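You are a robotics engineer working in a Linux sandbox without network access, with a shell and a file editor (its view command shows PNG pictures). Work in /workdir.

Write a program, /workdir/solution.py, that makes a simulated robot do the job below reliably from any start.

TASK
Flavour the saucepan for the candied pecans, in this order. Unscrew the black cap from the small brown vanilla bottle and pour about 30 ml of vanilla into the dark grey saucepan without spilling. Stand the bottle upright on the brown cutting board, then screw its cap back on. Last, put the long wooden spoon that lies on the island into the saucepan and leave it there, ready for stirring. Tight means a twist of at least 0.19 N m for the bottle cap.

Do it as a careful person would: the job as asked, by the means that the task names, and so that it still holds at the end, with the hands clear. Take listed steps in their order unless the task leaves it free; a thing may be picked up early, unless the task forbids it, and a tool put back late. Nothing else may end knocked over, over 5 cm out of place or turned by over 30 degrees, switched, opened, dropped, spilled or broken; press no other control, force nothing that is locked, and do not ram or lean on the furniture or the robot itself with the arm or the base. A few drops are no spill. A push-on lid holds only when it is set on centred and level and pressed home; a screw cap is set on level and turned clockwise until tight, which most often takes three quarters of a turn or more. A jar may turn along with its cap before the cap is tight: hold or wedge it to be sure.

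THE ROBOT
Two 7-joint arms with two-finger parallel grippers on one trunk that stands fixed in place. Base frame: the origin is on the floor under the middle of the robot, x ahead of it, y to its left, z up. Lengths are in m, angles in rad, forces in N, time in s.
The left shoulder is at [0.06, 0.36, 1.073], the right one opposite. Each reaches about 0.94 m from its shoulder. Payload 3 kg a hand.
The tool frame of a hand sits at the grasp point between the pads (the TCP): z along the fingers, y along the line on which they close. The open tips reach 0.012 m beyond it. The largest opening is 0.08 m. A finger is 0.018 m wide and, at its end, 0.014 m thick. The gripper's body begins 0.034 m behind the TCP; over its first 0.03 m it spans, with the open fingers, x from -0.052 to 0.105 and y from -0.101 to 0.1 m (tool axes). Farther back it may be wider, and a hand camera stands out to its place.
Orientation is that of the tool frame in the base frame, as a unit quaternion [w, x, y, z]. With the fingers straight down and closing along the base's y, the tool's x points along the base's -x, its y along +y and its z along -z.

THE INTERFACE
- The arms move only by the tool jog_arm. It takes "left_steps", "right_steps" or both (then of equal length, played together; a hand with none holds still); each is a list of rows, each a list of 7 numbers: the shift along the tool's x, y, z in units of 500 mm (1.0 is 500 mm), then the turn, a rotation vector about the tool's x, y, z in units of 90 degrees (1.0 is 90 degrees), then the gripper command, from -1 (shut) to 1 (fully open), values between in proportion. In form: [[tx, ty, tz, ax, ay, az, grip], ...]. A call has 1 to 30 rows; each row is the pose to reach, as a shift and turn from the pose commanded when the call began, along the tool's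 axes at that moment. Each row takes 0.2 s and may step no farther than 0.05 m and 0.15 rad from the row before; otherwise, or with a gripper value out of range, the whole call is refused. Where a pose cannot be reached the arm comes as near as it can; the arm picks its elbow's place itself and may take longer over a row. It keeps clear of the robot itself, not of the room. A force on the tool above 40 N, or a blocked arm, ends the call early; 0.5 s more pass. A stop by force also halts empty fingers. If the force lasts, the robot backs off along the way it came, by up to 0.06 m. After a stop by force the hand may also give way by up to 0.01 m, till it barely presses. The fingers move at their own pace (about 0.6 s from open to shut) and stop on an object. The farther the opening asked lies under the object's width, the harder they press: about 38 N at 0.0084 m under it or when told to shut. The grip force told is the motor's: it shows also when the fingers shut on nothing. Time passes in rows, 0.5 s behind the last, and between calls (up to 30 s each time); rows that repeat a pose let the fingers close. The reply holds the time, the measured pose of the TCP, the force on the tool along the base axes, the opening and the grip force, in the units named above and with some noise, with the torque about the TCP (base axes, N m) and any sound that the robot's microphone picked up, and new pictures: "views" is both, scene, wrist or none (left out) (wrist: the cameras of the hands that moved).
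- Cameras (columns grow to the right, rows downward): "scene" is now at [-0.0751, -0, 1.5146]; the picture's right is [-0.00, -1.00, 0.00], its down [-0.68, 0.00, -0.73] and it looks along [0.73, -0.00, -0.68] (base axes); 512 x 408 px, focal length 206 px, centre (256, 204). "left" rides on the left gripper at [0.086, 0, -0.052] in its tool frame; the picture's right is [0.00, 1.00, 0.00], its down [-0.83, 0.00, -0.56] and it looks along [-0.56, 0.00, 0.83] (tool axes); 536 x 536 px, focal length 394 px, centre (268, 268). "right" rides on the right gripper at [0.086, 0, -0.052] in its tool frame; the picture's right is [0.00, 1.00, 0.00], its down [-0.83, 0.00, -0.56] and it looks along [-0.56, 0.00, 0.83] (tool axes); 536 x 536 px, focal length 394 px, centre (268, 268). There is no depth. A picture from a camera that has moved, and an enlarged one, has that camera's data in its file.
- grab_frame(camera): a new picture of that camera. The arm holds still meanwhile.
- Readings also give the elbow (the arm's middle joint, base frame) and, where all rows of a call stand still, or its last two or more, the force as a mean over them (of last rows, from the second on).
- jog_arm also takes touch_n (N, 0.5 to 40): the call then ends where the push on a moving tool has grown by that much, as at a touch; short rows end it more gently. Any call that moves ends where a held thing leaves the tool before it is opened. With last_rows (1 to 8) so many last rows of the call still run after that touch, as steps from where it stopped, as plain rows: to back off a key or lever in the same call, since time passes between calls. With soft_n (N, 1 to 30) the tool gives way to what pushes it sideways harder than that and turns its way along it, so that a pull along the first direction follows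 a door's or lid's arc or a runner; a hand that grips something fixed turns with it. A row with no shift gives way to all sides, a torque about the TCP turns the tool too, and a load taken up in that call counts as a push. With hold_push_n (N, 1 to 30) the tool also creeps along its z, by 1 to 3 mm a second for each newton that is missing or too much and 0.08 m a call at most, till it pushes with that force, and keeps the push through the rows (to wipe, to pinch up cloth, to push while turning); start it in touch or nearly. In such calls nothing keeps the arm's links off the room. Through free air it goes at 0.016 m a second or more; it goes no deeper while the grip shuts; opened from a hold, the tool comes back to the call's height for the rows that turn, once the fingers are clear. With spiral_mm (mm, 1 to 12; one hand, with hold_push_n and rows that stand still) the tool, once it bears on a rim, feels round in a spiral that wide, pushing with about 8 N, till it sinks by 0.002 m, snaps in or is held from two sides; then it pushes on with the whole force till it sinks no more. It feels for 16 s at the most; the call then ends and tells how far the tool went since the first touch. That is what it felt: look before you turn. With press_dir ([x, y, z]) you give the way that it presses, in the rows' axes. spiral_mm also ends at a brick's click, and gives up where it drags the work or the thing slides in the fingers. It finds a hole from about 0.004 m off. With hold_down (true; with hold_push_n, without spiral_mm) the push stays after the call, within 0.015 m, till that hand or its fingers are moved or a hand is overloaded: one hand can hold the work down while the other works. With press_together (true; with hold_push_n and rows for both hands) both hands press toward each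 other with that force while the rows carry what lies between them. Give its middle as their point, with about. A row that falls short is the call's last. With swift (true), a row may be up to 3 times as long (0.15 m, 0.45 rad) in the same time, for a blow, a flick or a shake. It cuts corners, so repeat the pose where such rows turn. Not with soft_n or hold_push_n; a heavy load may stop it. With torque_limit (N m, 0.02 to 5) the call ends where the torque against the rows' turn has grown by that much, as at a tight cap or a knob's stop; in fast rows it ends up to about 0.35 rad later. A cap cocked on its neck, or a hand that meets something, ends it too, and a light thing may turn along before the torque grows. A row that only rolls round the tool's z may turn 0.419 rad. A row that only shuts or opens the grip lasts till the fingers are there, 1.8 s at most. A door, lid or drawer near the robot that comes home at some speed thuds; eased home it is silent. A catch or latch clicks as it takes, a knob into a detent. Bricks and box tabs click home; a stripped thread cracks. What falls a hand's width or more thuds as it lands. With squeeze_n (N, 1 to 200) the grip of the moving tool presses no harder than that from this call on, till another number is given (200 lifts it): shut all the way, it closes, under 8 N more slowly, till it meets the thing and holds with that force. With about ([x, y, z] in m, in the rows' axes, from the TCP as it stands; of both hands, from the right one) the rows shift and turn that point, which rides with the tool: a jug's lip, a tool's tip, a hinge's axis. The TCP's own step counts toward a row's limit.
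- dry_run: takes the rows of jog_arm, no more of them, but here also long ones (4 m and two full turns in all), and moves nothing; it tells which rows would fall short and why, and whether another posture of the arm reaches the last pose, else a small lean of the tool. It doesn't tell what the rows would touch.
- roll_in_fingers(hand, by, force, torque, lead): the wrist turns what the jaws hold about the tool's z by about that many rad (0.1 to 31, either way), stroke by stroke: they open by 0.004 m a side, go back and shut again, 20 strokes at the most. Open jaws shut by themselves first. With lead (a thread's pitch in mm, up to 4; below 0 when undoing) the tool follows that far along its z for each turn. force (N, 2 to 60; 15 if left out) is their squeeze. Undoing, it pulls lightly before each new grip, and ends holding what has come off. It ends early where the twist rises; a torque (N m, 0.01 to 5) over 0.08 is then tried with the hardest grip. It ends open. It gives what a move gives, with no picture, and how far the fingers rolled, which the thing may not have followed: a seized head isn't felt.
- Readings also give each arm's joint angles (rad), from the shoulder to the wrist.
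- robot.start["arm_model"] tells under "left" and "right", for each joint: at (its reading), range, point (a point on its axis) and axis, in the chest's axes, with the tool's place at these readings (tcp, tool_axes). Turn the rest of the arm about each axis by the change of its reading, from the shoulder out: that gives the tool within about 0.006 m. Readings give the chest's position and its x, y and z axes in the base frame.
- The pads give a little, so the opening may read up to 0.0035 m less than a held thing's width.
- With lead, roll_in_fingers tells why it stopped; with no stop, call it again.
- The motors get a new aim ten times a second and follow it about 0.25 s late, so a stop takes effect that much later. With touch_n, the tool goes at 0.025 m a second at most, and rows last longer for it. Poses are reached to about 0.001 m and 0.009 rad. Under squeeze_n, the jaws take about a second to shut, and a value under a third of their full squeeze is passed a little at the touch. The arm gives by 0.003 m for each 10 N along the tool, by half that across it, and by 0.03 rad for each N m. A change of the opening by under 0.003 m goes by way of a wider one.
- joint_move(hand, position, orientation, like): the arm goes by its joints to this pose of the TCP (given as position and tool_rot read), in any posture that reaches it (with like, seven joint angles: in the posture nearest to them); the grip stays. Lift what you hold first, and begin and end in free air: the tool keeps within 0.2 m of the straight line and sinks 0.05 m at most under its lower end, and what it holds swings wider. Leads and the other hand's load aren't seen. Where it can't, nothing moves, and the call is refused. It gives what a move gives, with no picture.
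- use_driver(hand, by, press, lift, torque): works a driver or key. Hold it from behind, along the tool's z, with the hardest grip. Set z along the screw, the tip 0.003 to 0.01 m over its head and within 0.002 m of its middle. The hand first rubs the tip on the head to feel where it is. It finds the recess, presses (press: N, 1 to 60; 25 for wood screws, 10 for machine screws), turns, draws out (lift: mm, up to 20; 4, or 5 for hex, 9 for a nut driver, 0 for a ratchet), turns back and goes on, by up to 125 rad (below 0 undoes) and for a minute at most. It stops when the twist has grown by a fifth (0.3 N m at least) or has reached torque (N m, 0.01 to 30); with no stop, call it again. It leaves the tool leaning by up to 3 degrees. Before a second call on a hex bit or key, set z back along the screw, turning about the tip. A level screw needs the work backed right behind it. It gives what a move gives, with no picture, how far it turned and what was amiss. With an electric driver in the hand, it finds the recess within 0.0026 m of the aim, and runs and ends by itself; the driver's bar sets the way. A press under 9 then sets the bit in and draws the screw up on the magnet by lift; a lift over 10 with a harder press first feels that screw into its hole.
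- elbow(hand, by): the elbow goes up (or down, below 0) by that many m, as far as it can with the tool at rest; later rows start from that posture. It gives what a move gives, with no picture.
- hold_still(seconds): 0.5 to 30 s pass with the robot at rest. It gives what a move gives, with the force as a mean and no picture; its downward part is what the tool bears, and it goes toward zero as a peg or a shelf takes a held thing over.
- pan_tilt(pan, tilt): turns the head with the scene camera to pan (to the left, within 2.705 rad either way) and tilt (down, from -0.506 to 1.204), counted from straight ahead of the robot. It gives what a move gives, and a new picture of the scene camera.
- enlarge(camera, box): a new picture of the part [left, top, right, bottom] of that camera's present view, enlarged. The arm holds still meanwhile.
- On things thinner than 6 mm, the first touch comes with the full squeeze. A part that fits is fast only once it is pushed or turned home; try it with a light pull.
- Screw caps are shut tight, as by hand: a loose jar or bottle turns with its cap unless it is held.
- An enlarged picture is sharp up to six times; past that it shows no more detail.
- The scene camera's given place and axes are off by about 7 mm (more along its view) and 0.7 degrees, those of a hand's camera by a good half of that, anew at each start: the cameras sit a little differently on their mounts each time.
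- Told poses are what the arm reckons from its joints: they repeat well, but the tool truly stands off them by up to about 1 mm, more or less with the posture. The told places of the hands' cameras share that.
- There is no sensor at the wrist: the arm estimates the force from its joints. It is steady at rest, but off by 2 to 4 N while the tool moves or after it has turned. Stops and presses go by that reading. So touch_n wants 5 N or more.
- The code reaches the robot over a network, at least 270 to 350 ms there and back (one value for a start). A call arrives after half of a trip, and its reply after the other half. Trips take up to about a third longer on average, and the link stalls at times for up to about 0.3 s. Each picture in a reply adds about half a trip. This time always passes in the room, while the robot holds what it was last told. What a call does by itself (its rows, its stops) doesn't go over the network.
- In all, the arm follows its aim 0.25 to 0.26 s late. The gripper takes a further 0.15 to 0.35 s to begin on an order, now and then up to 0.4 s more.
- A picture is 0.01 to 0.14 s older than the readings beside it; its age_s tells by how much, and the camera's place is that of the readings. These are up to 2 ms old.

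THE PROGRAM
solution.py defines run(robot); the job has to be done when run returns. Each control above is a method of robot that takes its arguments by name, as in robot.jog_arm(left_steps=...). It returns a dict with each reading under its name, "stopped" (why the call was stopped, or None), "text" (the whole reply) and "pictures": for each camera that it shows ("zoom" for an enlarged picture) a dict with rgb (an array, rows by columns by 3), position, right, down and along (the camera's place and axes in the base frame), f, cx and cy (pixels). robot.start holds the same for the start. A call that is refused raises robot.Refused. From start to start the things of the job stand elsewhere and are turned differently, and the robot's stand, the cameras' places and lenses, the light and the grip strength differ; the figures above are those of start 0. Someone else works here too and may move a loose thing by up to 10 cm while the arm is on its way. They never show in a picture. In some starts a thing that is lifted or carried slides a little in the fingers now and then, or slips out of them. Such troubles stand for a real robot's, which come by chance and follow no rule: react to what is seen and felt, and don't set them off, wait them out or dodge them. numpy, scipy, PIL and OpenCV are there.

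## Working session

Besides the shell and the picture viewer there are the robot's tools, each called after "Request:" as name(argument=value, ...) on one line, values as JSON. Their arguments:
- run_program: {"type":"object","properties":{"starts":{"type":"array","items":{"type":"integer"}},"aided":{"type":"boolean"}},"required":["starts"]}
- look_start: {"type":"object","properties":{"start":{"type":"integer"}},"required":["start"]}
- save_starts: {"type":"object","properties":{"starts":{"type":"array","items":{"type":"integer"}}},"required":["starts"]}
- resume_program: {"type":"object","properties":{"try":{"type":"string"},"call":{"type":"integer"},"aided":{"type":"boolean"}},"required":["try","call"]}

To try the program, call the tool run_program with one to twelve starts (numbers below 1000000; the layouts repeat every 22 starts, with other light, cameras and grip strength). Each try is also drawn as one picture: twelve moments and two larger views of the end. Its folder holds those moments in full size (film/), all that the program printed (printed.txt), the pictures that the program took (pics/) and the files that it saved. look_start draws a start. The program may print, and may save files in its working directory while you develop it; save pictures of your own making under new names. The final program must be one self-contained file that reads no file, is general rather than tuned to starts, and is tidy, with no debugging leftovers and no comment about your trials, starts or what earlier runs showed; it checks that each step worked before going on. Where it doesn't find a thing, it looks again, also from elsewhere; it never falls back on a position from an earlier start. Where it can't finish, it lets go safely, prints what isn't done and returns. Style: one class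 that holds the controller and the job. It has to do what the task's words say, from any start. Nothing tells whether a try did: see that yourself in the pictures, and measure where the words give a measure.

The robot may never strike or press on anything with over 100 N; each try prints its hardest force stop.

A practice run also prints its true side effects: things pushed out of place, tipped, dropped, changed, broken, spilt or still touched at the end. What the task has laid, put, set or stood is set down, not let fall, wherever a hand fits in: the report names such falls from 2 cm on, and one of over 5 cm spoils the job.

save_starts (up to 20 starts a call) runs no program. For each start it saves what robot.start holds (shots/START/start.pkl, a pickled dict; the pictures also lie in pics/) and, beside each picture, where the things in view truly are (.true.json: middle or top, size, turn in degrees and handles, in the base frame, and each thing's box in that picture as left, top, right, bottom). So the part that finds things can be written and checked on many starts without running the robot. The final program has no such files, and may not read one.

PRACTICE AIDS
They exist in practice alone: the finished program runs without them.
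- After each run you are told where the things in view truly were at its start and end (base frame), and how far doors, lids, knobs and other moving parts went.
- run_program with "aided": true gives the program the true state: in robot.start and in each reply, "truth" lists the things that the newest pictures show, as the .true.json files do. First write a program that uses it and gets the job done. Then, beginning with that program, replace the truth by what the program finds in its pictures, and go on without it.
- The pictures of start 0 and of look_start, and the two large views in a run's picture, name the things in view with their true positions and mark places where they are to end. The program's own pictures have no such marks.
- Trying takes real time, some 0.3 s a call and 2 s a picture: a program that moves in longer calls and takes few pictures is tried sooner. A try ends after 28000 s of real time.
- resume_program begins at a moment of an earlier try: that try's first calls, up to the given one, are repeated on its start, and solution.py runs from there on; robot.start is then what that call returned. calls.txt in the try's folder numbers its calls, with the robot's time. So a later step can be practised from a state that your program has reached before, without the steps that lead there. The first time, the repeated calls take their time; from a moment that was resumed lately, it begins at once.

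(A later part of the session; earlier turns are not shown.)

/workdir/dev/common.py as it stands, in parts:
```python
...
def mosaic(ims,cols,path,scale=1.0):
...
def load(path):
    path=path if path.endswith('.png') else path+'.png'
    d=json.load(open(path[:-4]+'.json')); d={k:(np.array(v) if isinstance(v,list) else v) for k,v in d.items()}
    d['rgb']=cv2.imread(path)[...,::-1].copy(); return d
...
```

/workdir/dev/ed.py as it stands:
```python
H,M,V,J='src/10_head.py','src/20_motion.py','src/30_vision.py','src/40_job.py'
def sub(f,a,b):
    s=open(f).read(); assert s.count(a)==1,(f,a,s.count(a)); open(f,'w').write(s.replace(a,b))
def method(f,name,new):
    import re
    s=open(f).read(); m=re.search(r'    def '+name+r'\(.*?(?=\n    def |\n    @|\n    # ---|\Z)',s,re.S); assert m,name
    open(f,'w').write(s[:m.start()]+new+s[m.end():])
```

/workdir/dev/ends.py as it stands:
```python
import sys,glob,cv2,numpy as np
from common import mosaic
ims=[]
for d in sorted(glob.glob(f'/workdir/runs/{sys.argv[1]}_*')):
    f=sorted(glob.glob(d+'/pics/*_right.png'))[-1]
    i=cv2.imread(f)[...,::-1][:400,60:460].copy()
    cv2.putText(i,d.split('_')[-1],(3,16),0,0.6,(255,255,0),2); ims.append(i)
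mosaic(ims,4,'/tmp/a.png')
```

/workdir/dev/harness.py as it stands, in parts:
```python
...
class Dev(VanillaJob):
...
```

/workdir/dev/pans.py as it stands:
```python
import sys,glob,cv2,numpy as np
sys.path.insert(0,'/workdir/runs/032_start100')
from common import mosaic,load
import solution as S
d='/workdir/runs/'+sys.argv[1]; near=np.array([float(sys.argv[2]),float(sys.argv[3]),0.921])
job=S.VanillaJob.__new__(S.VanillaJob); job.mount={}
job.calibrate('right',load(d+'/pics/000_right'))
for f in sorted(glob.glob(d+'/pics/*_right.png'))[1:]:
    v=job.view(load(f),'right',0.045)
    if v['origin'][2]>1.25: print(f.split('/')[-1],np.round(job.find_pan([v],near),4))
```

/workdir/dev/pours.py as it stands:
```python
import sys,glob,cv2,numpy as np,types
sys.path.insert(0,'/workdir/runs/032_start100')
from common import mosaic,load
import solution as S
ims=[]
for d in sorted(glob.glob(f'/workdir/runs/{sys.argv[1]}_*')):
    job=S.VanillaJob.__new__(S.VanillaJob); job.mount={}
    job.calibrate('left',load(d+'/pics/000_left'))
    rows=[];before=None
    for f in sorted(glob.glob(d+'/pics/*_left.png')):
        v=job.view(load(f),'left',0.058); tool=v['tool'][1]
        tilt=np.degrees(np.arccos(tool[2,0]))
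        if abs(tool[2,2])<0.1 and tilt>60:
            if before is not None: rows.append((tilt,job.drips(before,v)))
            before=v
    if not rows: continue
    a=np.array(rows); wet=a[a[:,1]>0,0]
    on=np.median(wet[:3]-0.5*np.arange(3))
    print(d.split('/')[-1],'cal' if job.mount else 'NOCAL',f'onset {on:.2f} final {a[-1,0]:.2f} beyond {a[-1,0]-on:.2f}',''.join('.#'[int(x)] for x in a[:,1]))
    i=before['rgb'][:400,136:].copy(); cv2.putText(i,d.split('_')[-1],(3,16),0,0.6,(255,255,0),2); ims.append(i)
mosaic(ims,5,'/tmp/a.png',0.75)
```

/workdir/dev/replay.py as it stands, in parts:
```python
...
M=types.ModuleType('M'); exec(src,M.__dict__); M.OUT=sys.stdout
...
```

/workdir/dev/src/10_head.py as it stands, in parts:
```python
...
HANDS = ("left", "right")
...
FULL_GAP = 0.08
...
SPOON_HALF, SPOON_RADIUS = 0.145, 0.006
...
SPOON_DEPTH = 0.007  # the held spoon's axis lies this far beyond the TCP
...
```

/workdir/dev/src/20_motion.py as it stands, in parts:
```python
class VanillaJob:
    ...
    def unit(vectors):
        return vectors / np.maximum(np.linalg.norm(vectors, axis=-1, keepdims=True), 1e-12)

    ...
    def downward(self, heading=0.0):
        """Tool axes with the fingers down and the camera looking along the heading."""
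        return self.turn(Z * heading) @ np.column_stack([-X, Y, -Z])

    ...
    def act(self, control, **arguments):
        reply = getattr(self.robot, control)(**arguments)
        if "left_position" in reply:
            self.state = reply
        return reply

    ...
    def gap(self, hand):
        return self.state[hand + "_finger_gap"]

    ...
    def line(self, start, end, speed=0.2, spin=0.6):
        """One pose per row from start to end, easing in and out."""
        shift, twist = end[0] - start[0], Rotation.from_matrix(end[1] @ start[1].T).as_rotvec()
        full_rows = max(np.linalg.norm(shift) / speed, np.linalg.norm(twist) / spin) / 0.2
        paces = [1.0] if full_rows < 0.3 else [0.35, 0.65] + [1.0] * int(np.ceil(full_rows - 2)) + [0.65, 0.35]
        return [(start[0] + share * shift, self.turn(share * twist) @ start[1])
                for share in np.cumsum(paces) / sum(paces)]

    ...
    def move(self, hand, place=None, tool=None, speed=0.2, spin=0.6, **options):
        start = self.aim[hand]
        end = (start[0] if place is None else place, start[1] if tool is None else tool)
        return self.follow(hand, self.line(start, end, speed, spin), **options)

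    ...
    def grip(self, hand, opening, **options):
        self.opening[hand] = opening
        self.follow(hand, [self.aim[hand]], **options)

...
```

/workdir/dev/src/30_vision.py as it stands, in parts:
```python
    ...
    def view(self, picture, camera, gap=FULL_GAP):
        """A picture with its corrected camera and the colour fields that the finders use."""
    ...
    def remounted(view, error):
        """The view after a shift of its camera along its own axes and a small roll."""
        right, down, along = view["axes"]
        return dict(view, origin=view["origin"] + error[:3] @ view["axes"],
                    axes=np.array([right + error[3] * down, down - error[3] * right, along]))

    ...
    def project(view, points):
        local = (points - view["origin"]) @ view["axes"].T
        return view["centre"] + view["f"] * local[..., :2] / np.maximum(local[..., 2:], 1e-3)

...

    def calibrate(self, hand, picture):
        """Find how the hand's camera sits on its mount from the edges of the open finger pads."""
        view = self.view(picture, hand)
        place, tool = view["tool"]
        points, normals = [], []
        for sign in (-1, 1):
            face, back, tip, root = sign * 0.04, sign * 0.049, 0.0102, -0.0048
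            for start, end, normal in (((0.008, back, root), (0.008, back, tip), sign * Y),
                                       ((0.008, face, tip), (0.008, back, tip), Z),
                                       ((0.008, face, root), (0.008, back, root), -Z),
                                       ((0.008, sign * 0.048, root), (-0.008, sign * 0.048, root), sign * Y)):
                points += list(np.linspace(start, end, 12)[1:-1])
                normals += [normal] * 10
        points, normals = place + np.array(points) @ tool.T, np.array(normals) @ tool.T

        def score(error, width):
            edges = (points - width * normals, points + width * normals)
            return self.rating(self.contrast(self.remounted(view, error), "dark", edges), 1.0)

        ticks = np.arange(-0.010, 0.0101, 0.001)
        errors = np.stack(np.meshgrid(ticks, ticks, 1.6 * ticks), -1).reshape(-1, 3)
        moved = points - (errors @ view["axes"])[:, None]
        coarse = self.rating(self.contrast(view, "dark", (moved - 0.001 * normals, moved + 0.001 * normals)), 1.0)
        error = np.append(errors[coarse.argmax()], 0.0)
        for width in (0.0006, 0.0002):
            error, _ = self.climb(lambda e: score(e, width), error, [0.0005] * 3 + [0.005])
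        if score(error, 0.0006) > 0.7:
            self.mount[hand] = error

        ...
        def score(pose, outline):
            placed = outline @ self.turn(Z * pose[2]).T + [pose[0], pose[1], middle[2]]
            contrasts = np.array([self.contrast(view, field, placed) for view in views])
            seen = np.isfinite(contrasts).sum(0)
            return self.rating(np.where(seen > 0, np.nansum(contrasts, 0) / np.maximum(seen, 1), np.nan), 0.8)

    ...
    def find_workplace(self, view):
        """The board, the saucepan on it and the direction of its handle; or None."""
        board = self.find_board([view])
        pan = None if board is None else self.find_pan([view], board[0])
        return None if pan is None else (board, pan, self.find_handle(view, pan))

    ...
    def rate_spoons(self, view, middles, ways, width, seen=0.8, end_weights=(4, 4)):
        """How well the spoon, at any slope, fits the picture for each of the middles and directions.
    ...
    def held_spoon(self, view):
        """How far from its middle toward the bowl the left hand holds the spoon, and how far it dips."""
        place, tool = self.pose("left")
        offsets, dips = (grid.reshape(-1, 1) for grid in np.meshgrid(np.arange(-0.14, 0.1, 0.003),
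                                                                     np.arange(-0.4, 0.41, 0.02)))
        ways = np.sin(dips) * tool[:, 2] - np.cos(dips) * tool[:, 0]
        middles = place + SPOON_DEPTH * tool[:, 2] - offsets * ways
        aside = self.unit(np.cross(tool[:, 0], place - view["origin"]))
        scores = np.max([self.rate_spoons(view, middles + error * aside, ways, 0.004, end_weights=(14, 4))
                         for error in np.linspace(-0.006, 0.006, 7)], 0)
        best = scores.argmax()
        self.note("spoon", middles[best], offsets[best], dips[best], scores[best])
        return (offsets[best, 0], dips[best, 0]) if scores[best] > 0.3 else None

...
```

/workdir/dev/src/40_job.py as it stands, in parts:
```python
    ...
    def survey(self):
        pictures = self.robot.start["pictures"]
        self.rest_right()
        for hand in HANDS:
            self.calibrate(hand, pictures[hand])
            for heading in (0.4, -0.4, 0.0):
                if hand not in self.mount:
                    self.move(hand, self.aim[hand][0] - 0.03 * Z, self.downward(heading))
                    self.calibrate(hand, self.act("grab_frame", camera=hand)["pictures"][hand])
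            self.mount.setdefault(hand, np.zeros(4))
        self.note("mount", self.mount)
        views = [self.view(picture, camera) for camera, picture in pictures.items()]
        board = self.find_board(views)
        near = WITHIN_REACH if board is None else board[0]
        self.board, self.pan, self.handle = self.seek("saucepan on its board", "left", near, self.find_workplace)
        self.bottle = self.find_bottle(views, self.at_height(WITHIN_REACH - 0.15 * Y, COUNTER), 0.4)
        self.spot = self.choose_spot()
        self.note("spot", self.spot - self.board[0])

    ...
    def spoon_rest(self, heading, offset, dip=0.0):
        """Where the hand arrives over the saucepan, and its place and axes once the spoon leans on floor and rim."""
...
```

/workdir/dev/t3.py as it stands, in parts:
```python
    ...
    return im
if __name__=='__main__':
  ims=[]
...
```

```bash
cd /workdir/dev; sed -i 's/end_weights=(14, 4)/end_weights=(8, 4)/' src/30_vision.py; ./build final; diff ../runs/032_start100/solution.py ../solution.py; awk 'length>120' ../solution.py
```

```text
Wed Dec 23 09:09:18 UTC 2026
192,195c192,204
<         """Change the arm's posture by its joints."""
<         reply = self.act("joint_move", hand=hand, position=place.tolist(), like=list(posture),
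<                          orientation=np.roll(Rotation.from_matrix(tool).as_quat(), 1).tolist())
<         self.aim[hand] = self.pose(hand) if reply["stopped"] else (place, tool)
---
>         """Change the arm's posture by its joints.  Where no way is found, it starts and ends a little higher."""
>         orientation = np.roll(Rotation.from_matrix(tool).as_quat(), 1).tolist()
>         for attempt in range(TRIES):
>             goal = place + 0.01 * attempt * Z
>             try:
>                 reply = self.act("joint_move", hand=hand, position=goal.tolist(), orientation=orientation,
>                                  like=list(posture))
>             except self.robot.Refused:
>                 self.move(hand, self.aim[hand][0] + 0.01 * (Z - X))
>             else:
>                 self.aim[hand] = self.pose(hand) if reply["stopped"] else (goal, tool)
>                 return
>         raise RuntimeError(f"the {hand} arm finds no way into its working posture")
551,552c560,564
<     def rate_spoons(self, view, middles, ways, width, seen=0.8):
<         """How well the spoon, at any slope, fits the picture for each of the middles and directions."""
---
>     def rate_spoons(self, view, middles, ways, width, seen=0.8, end_weights=(4, 4)):
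>         """How well the spoon, at any slope, fits the picture for each of the middles and directions.
> 
>         The ends of the handle and of the bowl each count as that many points of the outline.
>         """
561c573
<         ends = np.repeat([-1.0, 1.0], 4)[:, None] * ways
---
>         ends = np.repeat([-1.0, 1.0], end_weights)[:, None] * ways
582c594
<         scores = np.max([self.rate_spoons(view, middles + error * aside, ways, 0.004)
---
>         scores = np.max([self.rate_spoons(view, middles + error * aside, ways, 0.004, end_weights=(8, 4))
```

Request:
run_program(starts=[1201,2313,3426,4538,5651,6764,7876,8989,10102,11214,12327,13440])

```text
start 1201: the program ran to its end; ended at 300 s after 130 calls; force stops 0; side effects: none; picture: runs/036_start1201/film.png
truly, at the start (base frame, m): vanilla bottle middle [0.538, -0.075, 0.982], turned 90.0 degrees; saucepan middle [0.748, 0.089, 0.988], turned -80.0 degrees; cutting board top [0.772, 0.106, 0.921], turned 90.0 degrees; wooden spoon middle [0.55, 0.13, 0.921], turned 90.0 degrees; bottle cap middle [0.538, -0.075, 1.044], turned 90.0 degrees; bag of pecans middle [0.61, -0.415, 0.97]
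truly, at the end (base frame, m): vanilla bottle middle [0.666, -0.022, 0.988], turned 89.0 degrees; saucepan middle [0.748, 0.089, 0.988], turned -80.0 degrees; cutting board top [0.772, 0.106, 0.921], turned 90.0 degrees; wooden spoon middle [0.683, 0.169, 0.993], turned 14.0 degrees; bottle cap middle [0.666, -0.022, 1.05], turned 148.0 degrees
truly, parts that move: island top drawer slides from 0 (shut) to 390 (open) mm: 0 at the start, 0 to 0 on the way, 0 at the end

start 2313: the program ran to its end; ended at 285 s after 124 calls; force stops 0; side effects: none; picture: runs/036_start2313/film.png
truly, at the start (base frame, m): vanilla bottle middle [0.53, -0.287, 0.982], turned -70.0 degrees; saucepan middle [0.698, 0.089, 0.988], turned -80.0 degrees; cutting board top [0.722, 0.106, 0.921], turned 90.0 degrees; wooden spoon middle [0.479, 0.231, 0.921], turned -94.0 degrees; bottle cap middle [0.53, -0.287, 1.044], turned -70.0 degrees; bag of pecans middle [0.56, -0.415, 0.97]; small green bowl middle [0.806, -0.262, 0.949], turned 90.0 degrees; sugar spoon middle [0.806, -0.234, 0.962], turned -88.0 degrees
truly, at the end (base frame, m): vanilla bottle middle [0.616, -0.028, 0.988], turned -71.0 degrees; saucepan middle [0.699, 0.09, 0.988], turned -79.0 degrees; cutting board top [0.722, 0.106, 0.921], turned 90.0 degrees; wooden spoon middle [0.677, 0.228, 0.994], turned -90.0 degrees; bottle cap middle [0.616, -0.028, 1.05], turned -13.0 degrees
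truly, parts that move: island top drawer slides from 0 (shut) to 390 (open) mm: 0 at the start, 0 to 0 on the way, 0 at the end

start 3426: the program ran to its end; ended at 296 s after 127 calls; force stops 0; side effects: none; picture: runs/036_start3426/film.png
truly, at the start (base frame, m): vanilla bottle middle [0.497, -0.072, 0.982], turned -80.0 degrees; saucepan middle [0.698, 0.089, 0.988], turned -80.0 degrees; cutting board top [0.722, 0.106, 0.921], turned 90.0 degrees; wooden spoon middle [0.5, 0.13, 0.921], turned 90.0 degrees; bottle cap middle [0.497, -0.072, 1.044], turned -80.0 degrees
truly, at the end (base frame, m): vanilla bottle middle [0.616, -0.021, 0.988], turned -79.0 degrees; saucepan middle [0.698, 0.089, 0.988], turned -80.0 degrees; cutting board top [0.722, 0.106, 0.921], turned 90.0 degrees; wooden spoon middle [0.631, 0.168, 0.994], turned 14.0 degrees; bottle cap middle [0.616, -0.021, 1.05], turned -24.0 degrees
truly, parts that move: island top drawer slides from 0 (shut) to 390 (open) mm: 0 at the start, 0 to 0 on the way, 0 at the end

start 4538: the program ran to its end; ended at 305 s after 135 calls; force stops 0; side effects: none; picture: runs/036_start4538/film.png
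truly, at the start (base frame, m): vanilla bottle middle [0.536, -0.238, 0.982], turned 68.0 degrees; saucepan middle [0.748, 0.039, 0.988], turned -80.0 degrees; cutting board top [0.772, 0.056, 0.921], turned 90.0 degrees; wooden spoon middle [0.55, 0.08, 0.921], turned 90.0 degrees; bottle cap middle [0.536, -0.238, 1.044], turned 68.0 degrees; bag of pecans middle [0.61, -0.465, 0.97]
truly, at the end (base frame, m): vanilla bottle middle [0.674, -0.076, 0.988], turned 72.0 degrees; saucepan middle [0.748, 0.039, 0.988], turned -80.0 degrees; cutting board top [0.772, 0.056, 0.921], turned 90.0 degrees; wooden spoon middle [0.68, 0.111, 0.995], turned 14.0 degrees; bottle cap middle [0.674, -0.076, 1.05], turned 125.0 degrees
truly, parts that move: island top drawer slides from 0 (shut) to 390 (open) mm: 0 at the start, 0 to 0 on the way, 0 at the end

start 5651: the program ran to its end; ended at 335 s after 156 calls; force stops 0; side effects: none; picture: runs/036_start5651/film.png
truly, at the start (base frame, m): vanilla bottle middle [0.555, -0.072, 0.982], turned 114.0 degrees; saucepan middle [0.748, 0.139, 0.988], turned -80.0 degrees; cutting board top [0.772, 0.156, 0.921], turned 90.0 degrees; wooden spoon middle [0.55, 0.18, 0.921], turned 90.0 degrees; bottle cap middle [0.555, -0.072, 1.044], turned 114.0 degrees
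truly, at the end (base frame, m): vanilla bottle middle [0.672, 0.028, 0.988], turned 112.0 degrees; saucepan middle [0.748, 0.139, 0.988], turned -80.0 degrees; cutting board top [0.772, 0.156, 0.921], turned 90.0 degrees; wooden spoon middle [0.681, 0.216, 0.994], turned 14.0 degrees; bottle cap middle [0.672, 0.028, 1.05], turned 172.0 degrees
truly, parts that move: island top drawer slides from 0 (shut) to 390 (open) mm: 0 at the start, 0 to 0 on the way, 0 at the end

start 6764: the program ran to its end; ended at 292 s after 126 calls; force stops 0; side effects: none; picture: runs/036_start6764/film.png
truly, at the start (base frame, m): vanilla bottle middle [0.591, -0.11, 0.982], turned -98.0 degrees; saucepan middle [0.748, 0.139, 0.988], turned -80.0 degrees; cutting board top [0.772, 0.156, 0.921], turned 90.0 degrees; wooden spoon middle [0.529, 0.26, 0.921], turned 94.0 degrees; bottle cap middle [0.591, -0.11, 1.044], turned -98.0 degrees; bag of pecans middle [0.61, -0.365, 0.97]
truly, at the end (base frame, m): vanilla bottle middle [0.669, 0.027, 0.988], turned -101.0 degrees; saucepan middle [0.748, 0.139, 0.988], turned -80.0 degrees; cutting board top [0.772, 0.156, 0.921], turned 90.0 degrees; wooden spoon middle [0.683, 0.217, 0.993], turned 14.0 degrees; bottle cap middle [0.669, 0.027, 1.05], turned -42.0 degrees
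truly, parts that move: island top drawer slides from 0 (shut) to 390 (open) mm: 0 at the start, 0 to 0 on the way, 0 at the end

start 7876: the program ran to its end; ended at 287 s after 125 calls; force stops 0; side effects: none; picture: runs/036_start7876/film.png
truly, at the start (base frame, m): vanilla bottle middle [0.687, -0.226, 0.982], turned -179.0 degrees; saucepan middle [0.798, 0.039, 0.988], turned -80.0 degrees; cutting board top [0.822, 0.056, 0.921], turned 90.0 degrees; wooden spoon middle [0.6, 0.139, 0.921], turned -85.0 degrees; bottle cap middle [0.687, -0.226, 1.044], turned -179.0 degrees; bag of pecans middle [0.66, -0.465, 0.97]
truly, at the end (base frame, m): vanilla bottle middle [0.719, -0.075, 0.988], turned -180.0 degrees; saucepan middle [0.798, 0.039, 0.988], turned -80.0 degrees; cutting board top [0.822, 0.056, 0.921], turned 90.0 degrees; wooden spoon middle [0.781, 0.181, 0.995], turned -90.0 degrees; bottle cap middle [0.719, -0.075, 1.05], turned -122.0 degrees
truly, parts that move: island top drawer slides from 0 (shut) to 390 (open) mm: 0 at the start, 0 to 0 on the way, 0 at the end

start 8989: the program ran to its end; ended at 310 s after 138 calls; force stops 0; side effects: none; picture: runs/036_start8989/film.png
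truly, at the start (base frame, m): vanilla bottle middle [0.538, -0.075, 0.982], turned 90.0 degrees; saucepan middle [0.748, 0.089, 0.988], turned -80.0 degrees; cutting board top [0.772, 0.106, 0.921], turned 90.0 degrees; wooden spoon middle [0.55, 0.13, 0.921], turned 90.0 degrees; bottle cap middle [0.538, -0.075, 1.044], turned 90.0 degrees; bag of pecans middle [0.61, -0.415, 0.97]; small green bowl middle [0.856, -0.262, 0.949], turned 90.0 degrees; sugar spoon middle [0.856, -0.234, 0.962], turned -88.0 degrees; cutting board middle [0.772, 0.106, 0.918], turned 89.0 degrees
truly, at the end (base frame, m): vanilla bottle middle [0.665, -0.014, 0.988], turned 85.0 degrees; saucepan middle [0.745, 0.09, 0.988], turned -81.0 degrees; cutting board top [0.772, 0.106, 0.921], turned 90.0 degrees; wooden spoon middle [0.681, 0.17, 0.993], turned 13.0 degrees; bottle cap middle [0.665, -0.014, 1.05], turned 147.0 degrees
truly, parts that move: island top drawer slides from 0 (shut) to 390 (open) mm: 0 at the start, 0 to 0 on the way, 0 at the end

start 10102: the program ran to its end; ended at 288 s after 124 calls; force stops 0; side effects: none; picture: runs/036_start10102/film.png
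truly, at the start (base frame, m): vanilla bottle middle [0.598, -0.192, 0.982], turned 84.0 degrees; saucepan middle [0.748, 0.139, 0.988], turned -80.0 degrees; cutting board top [0.772, 0.156, 0.921], turned 90.0 degrees; wooden spoon middle [0.546, 0.205, 0.921], turned -78.0 degrees; bottle cap middle [0.598, -0.192, 1.044], turned 84.0 degrees; cutting board middle [0.772, 0.156, 0.918], turned 89.0 degrees; bag of pecans middle [0.61, -0.365, 0.97]
truly, at the end (base frame, m): vanilla bottle middle [0.672, 0.026, 0.988], turned 79.0 degrees; saucepan middle [0.748, 0.139, 0.988], turned -80.0 degrees; cutting board top [0.772, 0.156, 0.921], turned 90.0 degrees; wooden spoon middle [0.722, 0.278, 0.994], turned -76.0 degrees; bottle cap middle [0.672, 0.026, 1.05], turned 135.0 degrees
truly, parts that move: island top drawer slides from 0 (shut) to 390 (open) mm: 0 at the start, 0 to 0 on the way, 0 at the end

start 11214: the program ran to its end; ended at 349 s after 156 calls; force stops 0; side effects: none; picture: runs/036_start11214/film.png
truly, at the start (base frame, m): vanilla bottle middle [0.497, -0.072, 0.982], turned -80.0 degrees; saucepan middle [0.698, 0.089, 0.988], turned -80.0 degrees; cutting board top [0.722, 0.106, 0.921], turned 90.0 degrees; wooden spoon middle [0.5, 0.13, 0.921], turned 90.0 degrees; bottle cap middle [0.497, -0.072, 1.044], turned -80.0 degrees
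truly, at the end (base frame, m): vanilla bottle middle [0.621, -0.025, 0.988], turned -77.0 degrees; saucepan middle [0.694, 0.088, 0.988], turned -80.0 degrees; cutting board top [0.722, 0.106, 0.921], turned 90.0 degrees; wooden spoon middle [0.63, 0.167, 0.993], turned 13.0 degrees; bottle cap middle [0.621, -0.025, 1.05], turned -25.0 degrees
truly, parts that move: island top drawer slides from 0 (shut) to 390 (open) mm: 0 at the start, 0 to 0 on the way, 0 at the end

start 12327: the program ran to its end; ended at 291 s after 126 calls; force stops 0; side effects: none; picture: runs/036_start12327/film.png
truly, at the start (base frame, m): vanilla bottle middle [0.747, -0.241, 0.982], turned 93.0 degrees; saucepan middle [0.798, 0.089, 0.988], turned -80.0 degrees; cutting board top [0.822, 0.106, 0.921], turned 90.0 degrees; wooden spoon middle [0.579, 0.048, 0.921], turned 90.0 degrees; bottle cap middle [0.747, -0.241, 1.044], turned 93.0 degrees
truly, at the end (base frame, m): vanilla bottle middle [0.724, -0.025, 0.988], turned 93.0 degrees; saucepan middle [0.798, 0.089, 0.988], turned -80.0 degrees; cutting board top [0.822, 0.106, 0.921], turned 90.0 degrees; wooden spoon middle [0.772, 0.231, 0.995], turned -75.0 degrees; bottle cap middle [0.724, -0.025, 1.05], turned 150.0 degrees
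truly, parts that move: island top drawer slides from 0 (shut) to 390 (open) mm: 0 at the start, 0 to 0 on the way, 0 at the end

start 13440: the program ran to its end; ended at 306 s after 133 calls; force stops 0; side effects: none; picture: runs/036_start13440/film.png
truly, at the start (base frame, m): vanilla bottle middle [0.69, -0.271, 0.982], turned 78.0 degrees; saucepan middle [0.798, 0.089, 0.988], turned -80.0 degrees; cutting board top [0.822, 0.106, 0.921], turned 90.0 degrees; wooden spoon middle [0.578, 0.291, 0.921], turned -95.0 degrees; bottle cap middle [0.69, -0.271, 1.044], turned 78.0 degrees; cutting board middle [0.822, 0.106, 0.918], turned 89.0 degrees
truly, at the end (base frame, m): vanilla bottle middle [0.719, -0.025, 0.988], turned 77.0 degrees; saucepan middle [0.801, 0.095, 0.988], turned -74.0 degrees; cutting board top [0.822, 0.106, 0.921], turned 90.0 degrees; wooden spoon middle [0.765, 0.229, 0.993], turned -86.0 degrees; bottle cap middle [0.719, -0.025, 1.05], turned 137.0 degrees
truly, parts that move: island top drawer slides from 0 (shut) to 390 (open) mm: 0 at the start, 0 to 0 on the way, 0 at the end
```

```bash
cd /workdir/dev; python3 pours.py 036; for s in 4538 5651 8989 11214 13440; do echo "== $s"; ls ../runs/036_start$s/pics | grep png | sed 's/.png//; s/_left/L/; s/_right/R/' | tr '\n' ' ' | sed -E 's/(([0-9]+L ){3})([0-9]+L ){20,}/\1 … /'; echo; done; tail -24 ../runs/036_start13440/calls.txt | tr '\n' ';'; python3 pans.py 036_start13440 0.798 0.089;  python3 pans.py 036_start11214 0.698 0.089; python3 ends.py 036
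```

```text
036_start10102 cal onset 76.78 final 80.96 beyond 4.18 .................#########
036_start11214 cal onset 77.49 final 81.59 beyond 4.10 ..................#########
036_start1201 cal onset 77.59 final 81.94 beyond 4.35 ..................##########
036_start12327 cal onset 76.91 final 81.04 beyond 4.13 .................#########
036_start13440 cal onset 77.15 final 81.36 beyond 4.21 .................##########
036_start2313 cal onset 76.79 final 81.16 beyond 4.37 .................#########
036_start3426 cal onset 77.58 final 81.52 beyond 3.94 ..................#########
036_start4538 cal onset 76.93 final 81.02 beyond 4.09 .................#########
036_start5651 cal onset 77.23 final 81.46 beyond 4.23 ................#..########
036_start6764 cal onset 76.83 final 80.80 beyond 3.98 .................##.######
036_start7876 cal onset 77.29 final 81.50 beyond 4.21 ..................#####.###
036_start8989 cal onset 77.66 final 82.08 beyond 4.43 ..................##########
== 4538
000L 000R 000_scene 003L 008R 011R 044L 048R 051L 054L 056R 059L 060L 061L  … 120R 124R 129L 131L 133L 135L 140L 142L 144L 147L 157R 158R 167R 
== 5651
000L 000R 000_scene 003L 009R 012R 046L 050R 059L 062L 076L 078L 081R 083L 084L 086L  … 145R 149R 153L 156L 158L 160L 164L 167L 169L 171L 182R 183R 192R 
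== 8989
000L 000R 000_scene 003L 009R 012R 046L 050R 052L 055L 057R 060L 061L 062L  … 124R 128R 133L 135L 137L 139L 144L 146L 149L 151L 162R 163R 172R 
== 11214
000L 000R 000_scene 004L 009R 012R 046L 050R 052L 065L 068L 070R 073L 074L 075L  … 136R 140R 144L 147L 149L 151L 155L 158L 160L 162L 173R 174R 178R 179R 182R 183R 192R 
== 13440
000L 000R 000_scene 003R 006R 009R 011L 016R 019R 053L 057R 059L 062L 064R 067L 068L 069L  … 131R 135R 139L 142L 144L 146L 155R 156R 165R 
110 259.4 s grab_frame;111 263.9 s jog_arm;112 264.3 s grab_frame;113 266.5 s jog_arm;114 266.8 s grab_frame;115 269.6 s jog_arm;116 269.9 s grab_frame;117 273.7 s jog_arm;118 274.8 s jog_arm;119 276.2 s jog_arm;120 279.5 s jog_arm;121 279.8 s dry_run;122 282.9 s jog_arm;123 286.3 s jog_arm;124 286.6 s grab_frame;125 287.1 s grab_frame;126 290.4 s jog_arm;127 294.2 s jog_arm;128 296.5 s jog_arm;129 298.0 s jog_arm;130 300.4 s jog_arm;131 304.5 s jog_arm;132 305.5 s jog_arm;133 305.8 s grab_frame;050_right.png [0.685  0.1765 0.921 ]
070_right.png [0.685  0.1765 0.921 ]
140_right.png [0.6845 0.1765 0.921 ]
173_right.png [0.685 0.176 0.921]
174_right.png [0.685 0.176 0.921]
178_right.png [0.685  0.1765 0.921 ]
179_right.png [0.685 0.176 0.921]
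182_right.png [0.685  0.1765 0.921 ]
183_right.png [0.685 0.176 0.921]
192_right.png [0.6805 0.1755 0.921 ]Traceback (most recent call last):
  File "/workdir/dev/pans.py", line 10, in <module>
    if v['origin'][2]>1.25: print(f.split('/')[-1],np.round(job.find_pan([v],near),4))
                                                   ~~~~~~~~^^^^^^^^^^^^^^^^^^^^^^^^^^
    return _wrapfunc(a, 'round', decimals=decimals, out=out)
    return _wrapit(obj, method, *args, **kwds)
    result = getattr(arr, method)(*args, **kwds)
TypeError: unsupported operand type(s) for *: 'NoneType' and 'float'
```

View /tmp/a.png

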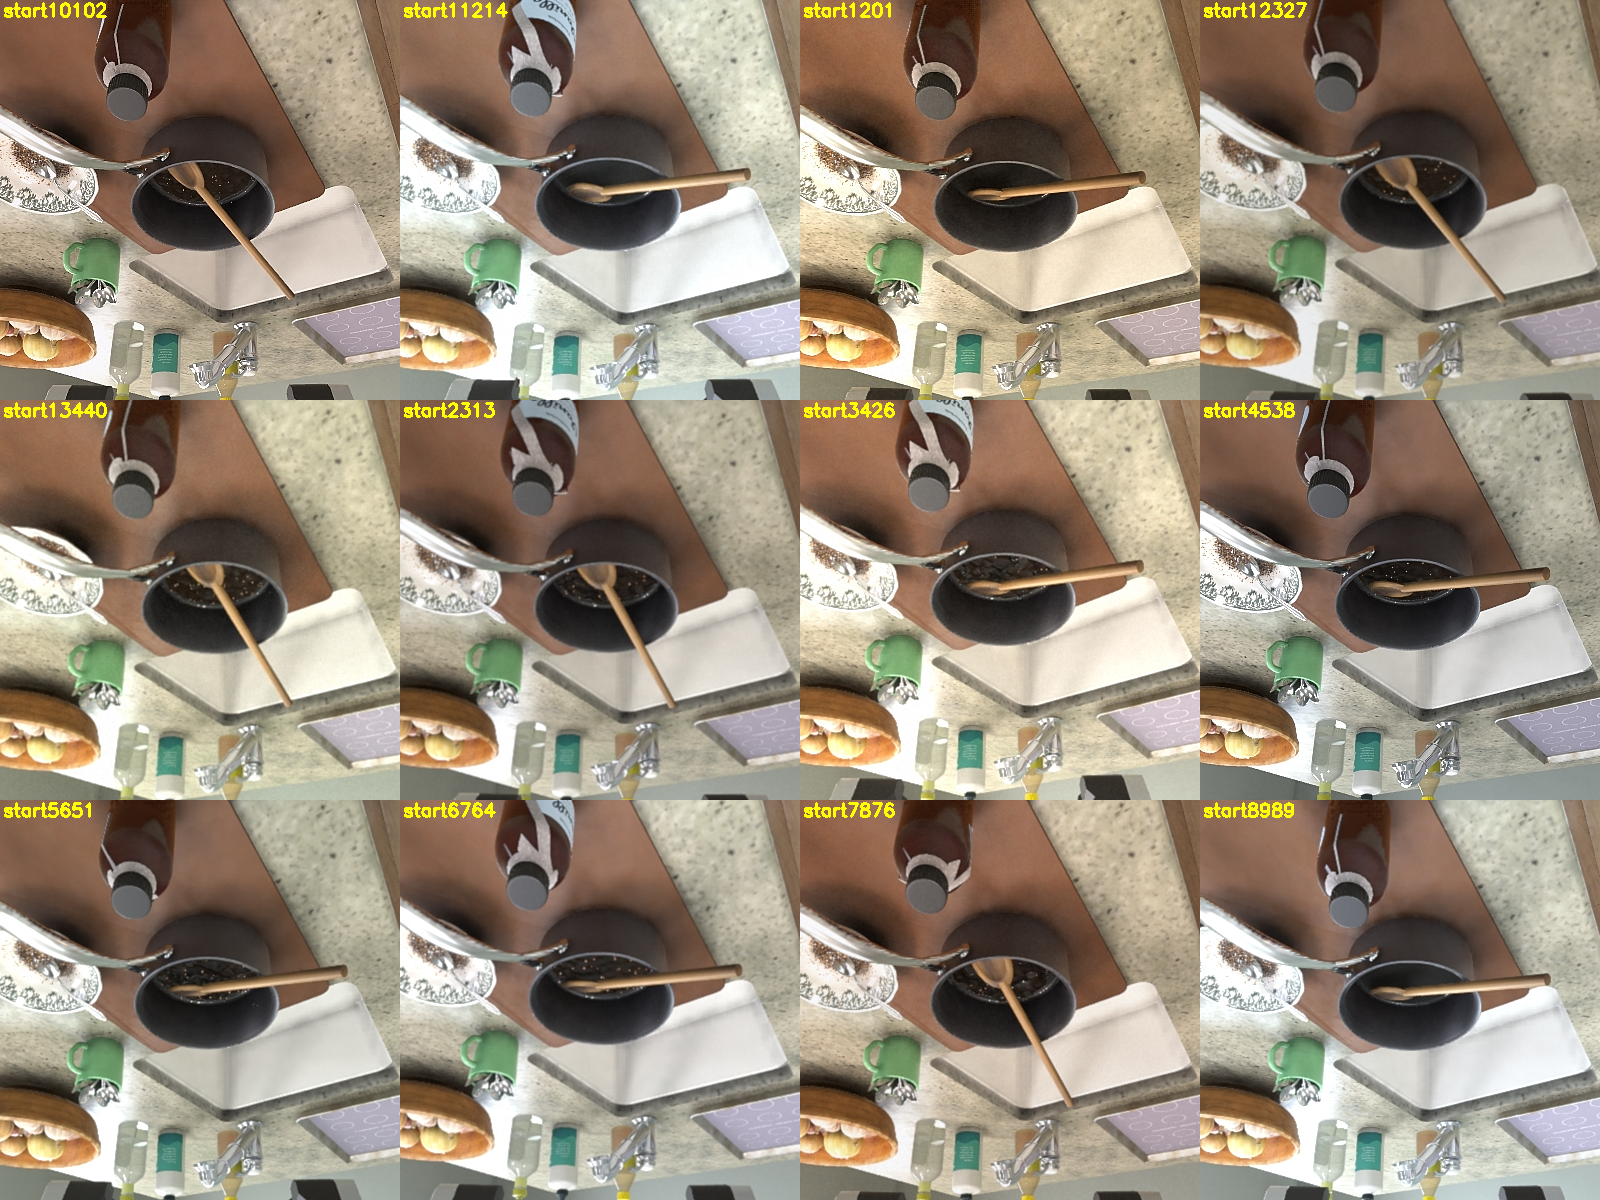

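```bash
cd /workdir/dev; ./mos 8 0.42 036_start4538 129 135 140 147 036_start5651 153 160 164 171 036_start8989 133 139 144 151 036_start11214 144 151 155 162 174 179 183 052 036_start13440 000_right 003 006 009; cat > c1.py <<'EOF'
from replay import *
job=M.Dev.__new__(M.Dev); job.mount={}
for n in ('000','003','006','009'): job.calibrate('right',load(f'/workdir/runs/036_start13440/pics/{n}_right')); print(job.mount)
EOF
python3 c1.py
```

```text
{}
{}
{}
{}
```

View /tmp/a.png

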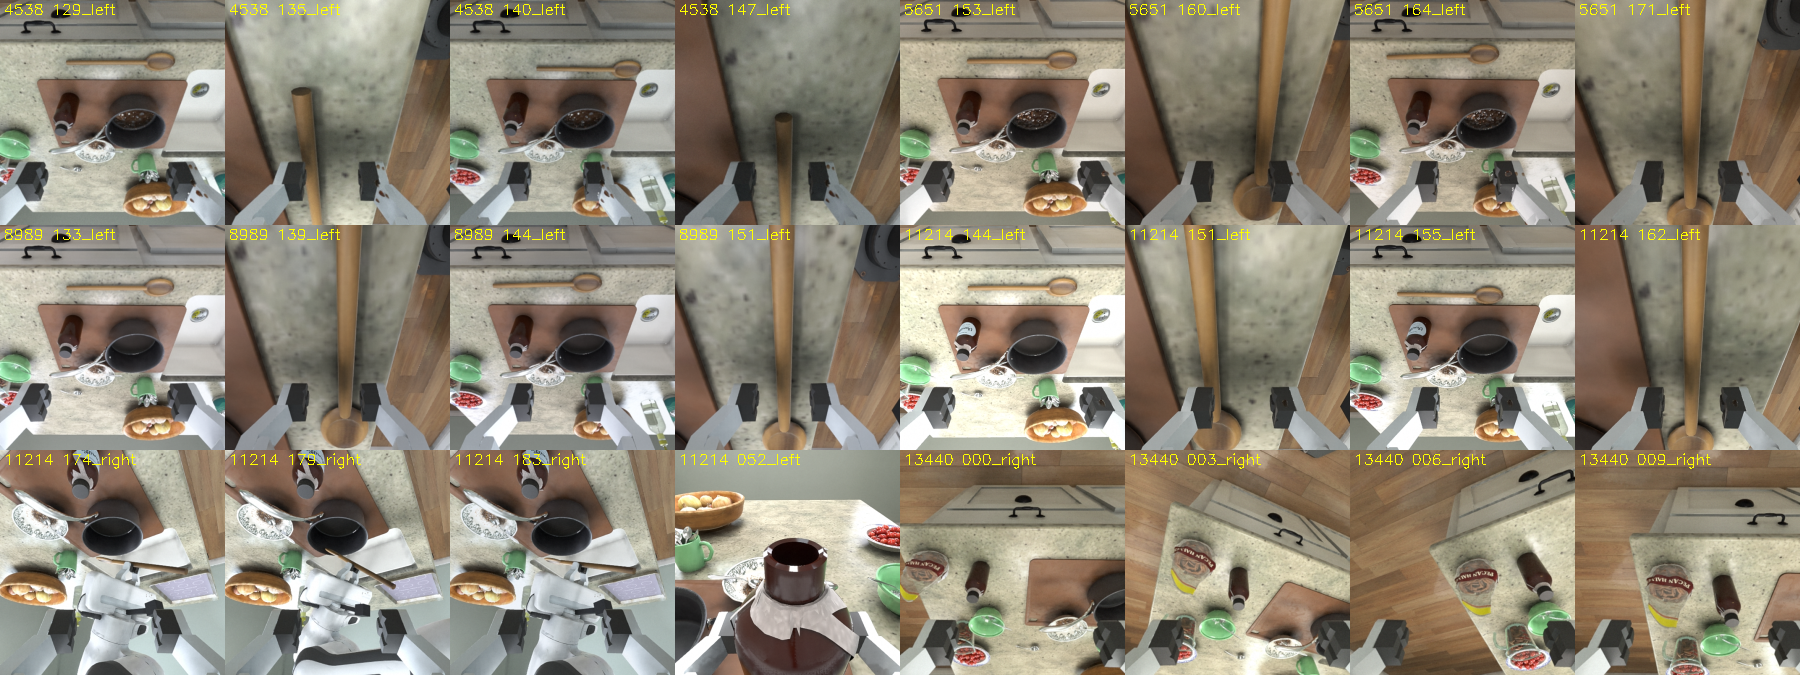

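```bash
cd /workdir/dev; cat > c2.py <<'EOF'
from replay import *
import re,inspect
s=open('src/30_vision.py').read(); m=re.search(r'    def calibrate\(.*?(?=\n    # ---)',s,re.S).group(0)
m=m.replace("        if score(error, 0.0006) > 0.7:","        return error, score(error, 0.0006), coarse.max(), errors[coarse.argmax()], self.project(self.remounted(view, error), points)\n        if 0:")
exec('class C(Dev):\n'+m,M.__dict__)
job=M.C.__new__(M.C); job.mount={}
if __name__=='__main__':
  ims=[]
  for n in ('000','003','006','009'):
    p=load(f'/workdir/runs/036_start13440/pics/{n}_right'); e,sc,c,e0,P=job.calibrate('right',p); print(e,sc,c,e0,p['f'])
    K=3; im=cv2.resize(p['rgb'],None,fx=K,fy=K,interpolation=cv2.INTER_CUBIC)
    for q in P: cv2.circle(im,tuple(((q+.5)*K).astype(int)),1,(255,0,0),-1)
    ims.append(im[1130:1500])
  mosaic(ims[:3],1,'/tmp/a.png',0.8)
  R=[]
  for f in sorted(glob.glob('/workdir/runs/03[0-36]_*/pics/000_[lr]*.png')):
    e,sc,c,e0,P=job.calibrate(f.split('_')[-1][:-4],load(f)); R.append([*e,sc,c])
  R=np.array(R); print(len(R),R.mean(0),R.std(0)); print(R[np.argsort(R[:,4])[:8]]); print(R.min(0),R.max(0))
EOF
python3 c2.py
```

```text
[-0.0045 -0.0044  0.0001 -0.0019] 0.4968719959259033 0.5019002914428711 [-0.005 -0.004 -0.   ] 393.8
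[-0.0085 -0.0013  0.007  -0.0099] 0.6090537071228027 0.5729082584381103 [-0.008  -0.002   0.0064] 393.8
[-0.0043 -0.004   0.0003  0.004 ] 0.5056809425354004 0.6283640384674072 [-0.005 -0.004 -0.   ] 393.8
[-0.0083 -0.0012  0.007  -0.0073] 0.6726536750793457 0.6734649181365967 [-0.008  -0.002   0.0064] 393.8
108 [0.     0.0003 0.0005 0.0005 0.9513 0.9426] [0.0024 0.0021 0.0051 0.0052 0.0547 0.0584]
[[-0.0045 -0.0044  0.0001 -0.0019  0.4969  0.5019]
 [-0.0029  0.0028  0.0106 -0.0055  0.7986  0.7541]
 [ 0.003  -0.0021  0.0103 -0.008   0.812   0.7505]
 [ 0.0052  0.0013  0.0071 -0.002   0.8333  0.8258]
 [-0.0002  0.0008 -0.0017 -0.0007  0.8598  0.8605]
 [ 0.0024  0.0009  0.0094 -0.0038  0.8767  0.8701]
 [ 0.0028  0.0022  0.0018 -0.002   0.884   0.91  ]
 [-0.0007  0.0017 -0.0084  0.0043  0.8914  0.9311]]
[-0.0057 -0.0044 -0.0087 -0.0141  0.4969  0.5019] [0.0052 0.0053 0.0113 0.0155 0.9806 0.9798]
```

View /tmp/a.png

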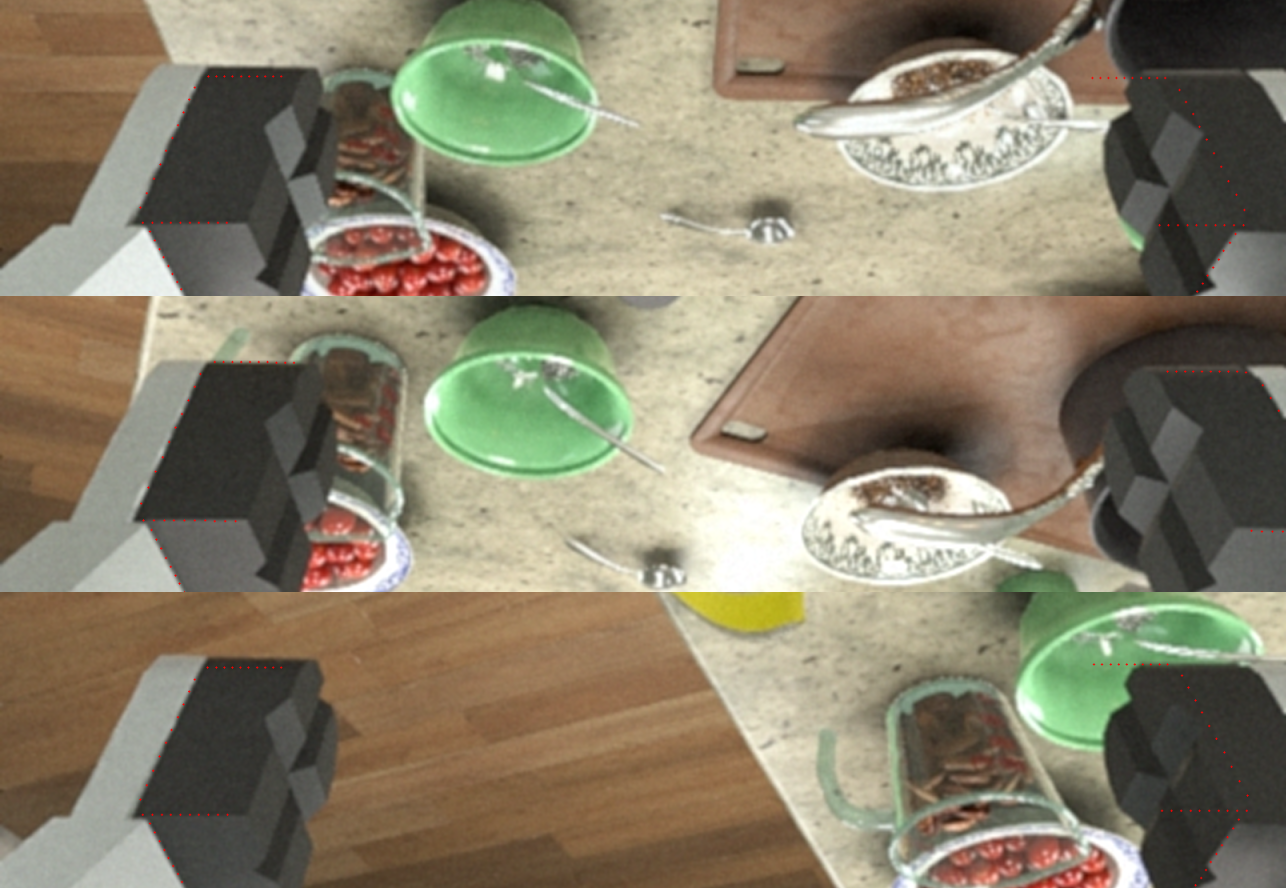

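```bash
cd /workdir/dev; PYTHONPATH=. python3 - <<'EOF'
from ed import *
sub(V,"def calibrate(self, hand, picture):","def calibrate(self, hand, picture, gap=FULL_GAP):")
sub(V,"face, back, tip, root = sign * 0.04, sign * 0.049, 0.0102, -0.0048","face, back, tip, root = sign * gap / 2, sign * (gap / 2 + 0.009), 0.0102, -0.0048\n            heel = back - sign * 0.001")
sub(V,"((0.008, sign * 0.048, root), (-0.008, sign * 0.048, root), sign * Y)):","((0.008, heel, root), (-0.008, heel, root), sign * Y)):")
sub(J,'''                    self.move(hand, self.aim[hand][0] - 0.03 * Z, self.downward(heading))
                    self.calibrate(hand, self.act("grab_frame", camera=hand)["pictures"][hand])
''','''                    self.grip(hand, 0.06)  # brings both pads well into the picture
                    self.move(hand, self.aim[hand][0] - 0.03 * Z, self.downward(heading))
                    self.calibrate(hand, self.act("grab_frame", camera=hand)["pictures"][hand], self.gap(hand))
                    self.opening[hand] = FULL_GAP
''')
EOF
cat > held6.py <<'EOF'
from replay import *
import io
M.OUT=io.StringIO()
d='/workdir/runs/036_start11214'
job=M.Dev.__new__(M.Dev); job.mount={}
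for h in HANDS: job.calibrate(h,load(d+'/pics/000_'+h))
job.board,job.pan,job.handle=job.find_workplace(job.view(load(d+'/pics/004_left'),'left')); print(job.mount,job.pan)
ims=[]
for n in ('174','183'):
    hover,place,tool=job.spoon_rest(np.radians(15),-0.01,0)
    job.pose=lambda h:(hover,tool)
    v=job.view(load(d+f'/pics/{n}_right'),'right',0.045); M.OUT=sys.stdout
    hold=job.held_spoon(v)
    K=3; im=cv2.resize(v['rgb'],None,fx=K,fy=K,interpolation=cv2.INTER_CUBIC)
    for (o,dp),c in ((hold,(255,0,0)),((-0.01,0),(0,255,255))):
        way=np.sin(dp)*tool[:,2]-np.cos(dp)*tool[:,0]; m=hover+SPOON_DEPTH*tool[:,2]-o*way
        aside = job.unit(np.cross(tool[:, 0], hover - v["origin"]))
        print('   ',o,dp,np.array([job.rate_spoons(v,m+e*aside,way,0.004,end_weights=(8,4))[0] for e in np.linspace(-0.012,0.012,13)]).round(2))
        p=((job.project(v,np.array([m-SPOON_HALF*way,m+SPOON_HALF*way]))+.5)*K).astype(int); cv2.line(im,tuple(p[0]),tuple(p[1]),c,1)
    ims.append(im[600:1050,450:1608])
mosaic(ims,1,'/tmp/a.png',0.8)
EOF
python3 held6.py
```

```text
{'left': array([-0.0031,  0.0008, -0.0011,  0.0006]), 'right': array([-0.001 ,  0.0038,  0.004 ,  0.0019])} [0.682  0.1759 0.921 ]
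   # spoon [0.562  0.1438 1.157 ] [0.064] [0.] 0.7331 
    0.06400000000000017 3.3306690738754696e-16 [-0.07 -0.21 -0.29 -0.34 -0.35 -0.26  0.29  0.53  0.66  0.73  0.57  0.34 -0.02]
    -0.01 0 [-0.02 -0.12 -0.15 -0.17 -0.22 -0.24  0.19  0.47  0.6   0.66  0.58  0.37  0.04]
   # spoon [0.6079 0.1561 1.1313] [0.01] [0.02] 0.6978 
    0.01000000000000012 0.02000000000000035 [-0.03 -0.1  -0.23 -0.34 -0.3  -0.18  0.01  0.37  0.62  0.7   0.67  0.45  0.11]
    -0.01 0 [ 0.   -0.1  -0.19 -0.21 -0.23 -0.22  0.15  0.5   0.65  0.66  0.58  0.44  0.08]
```

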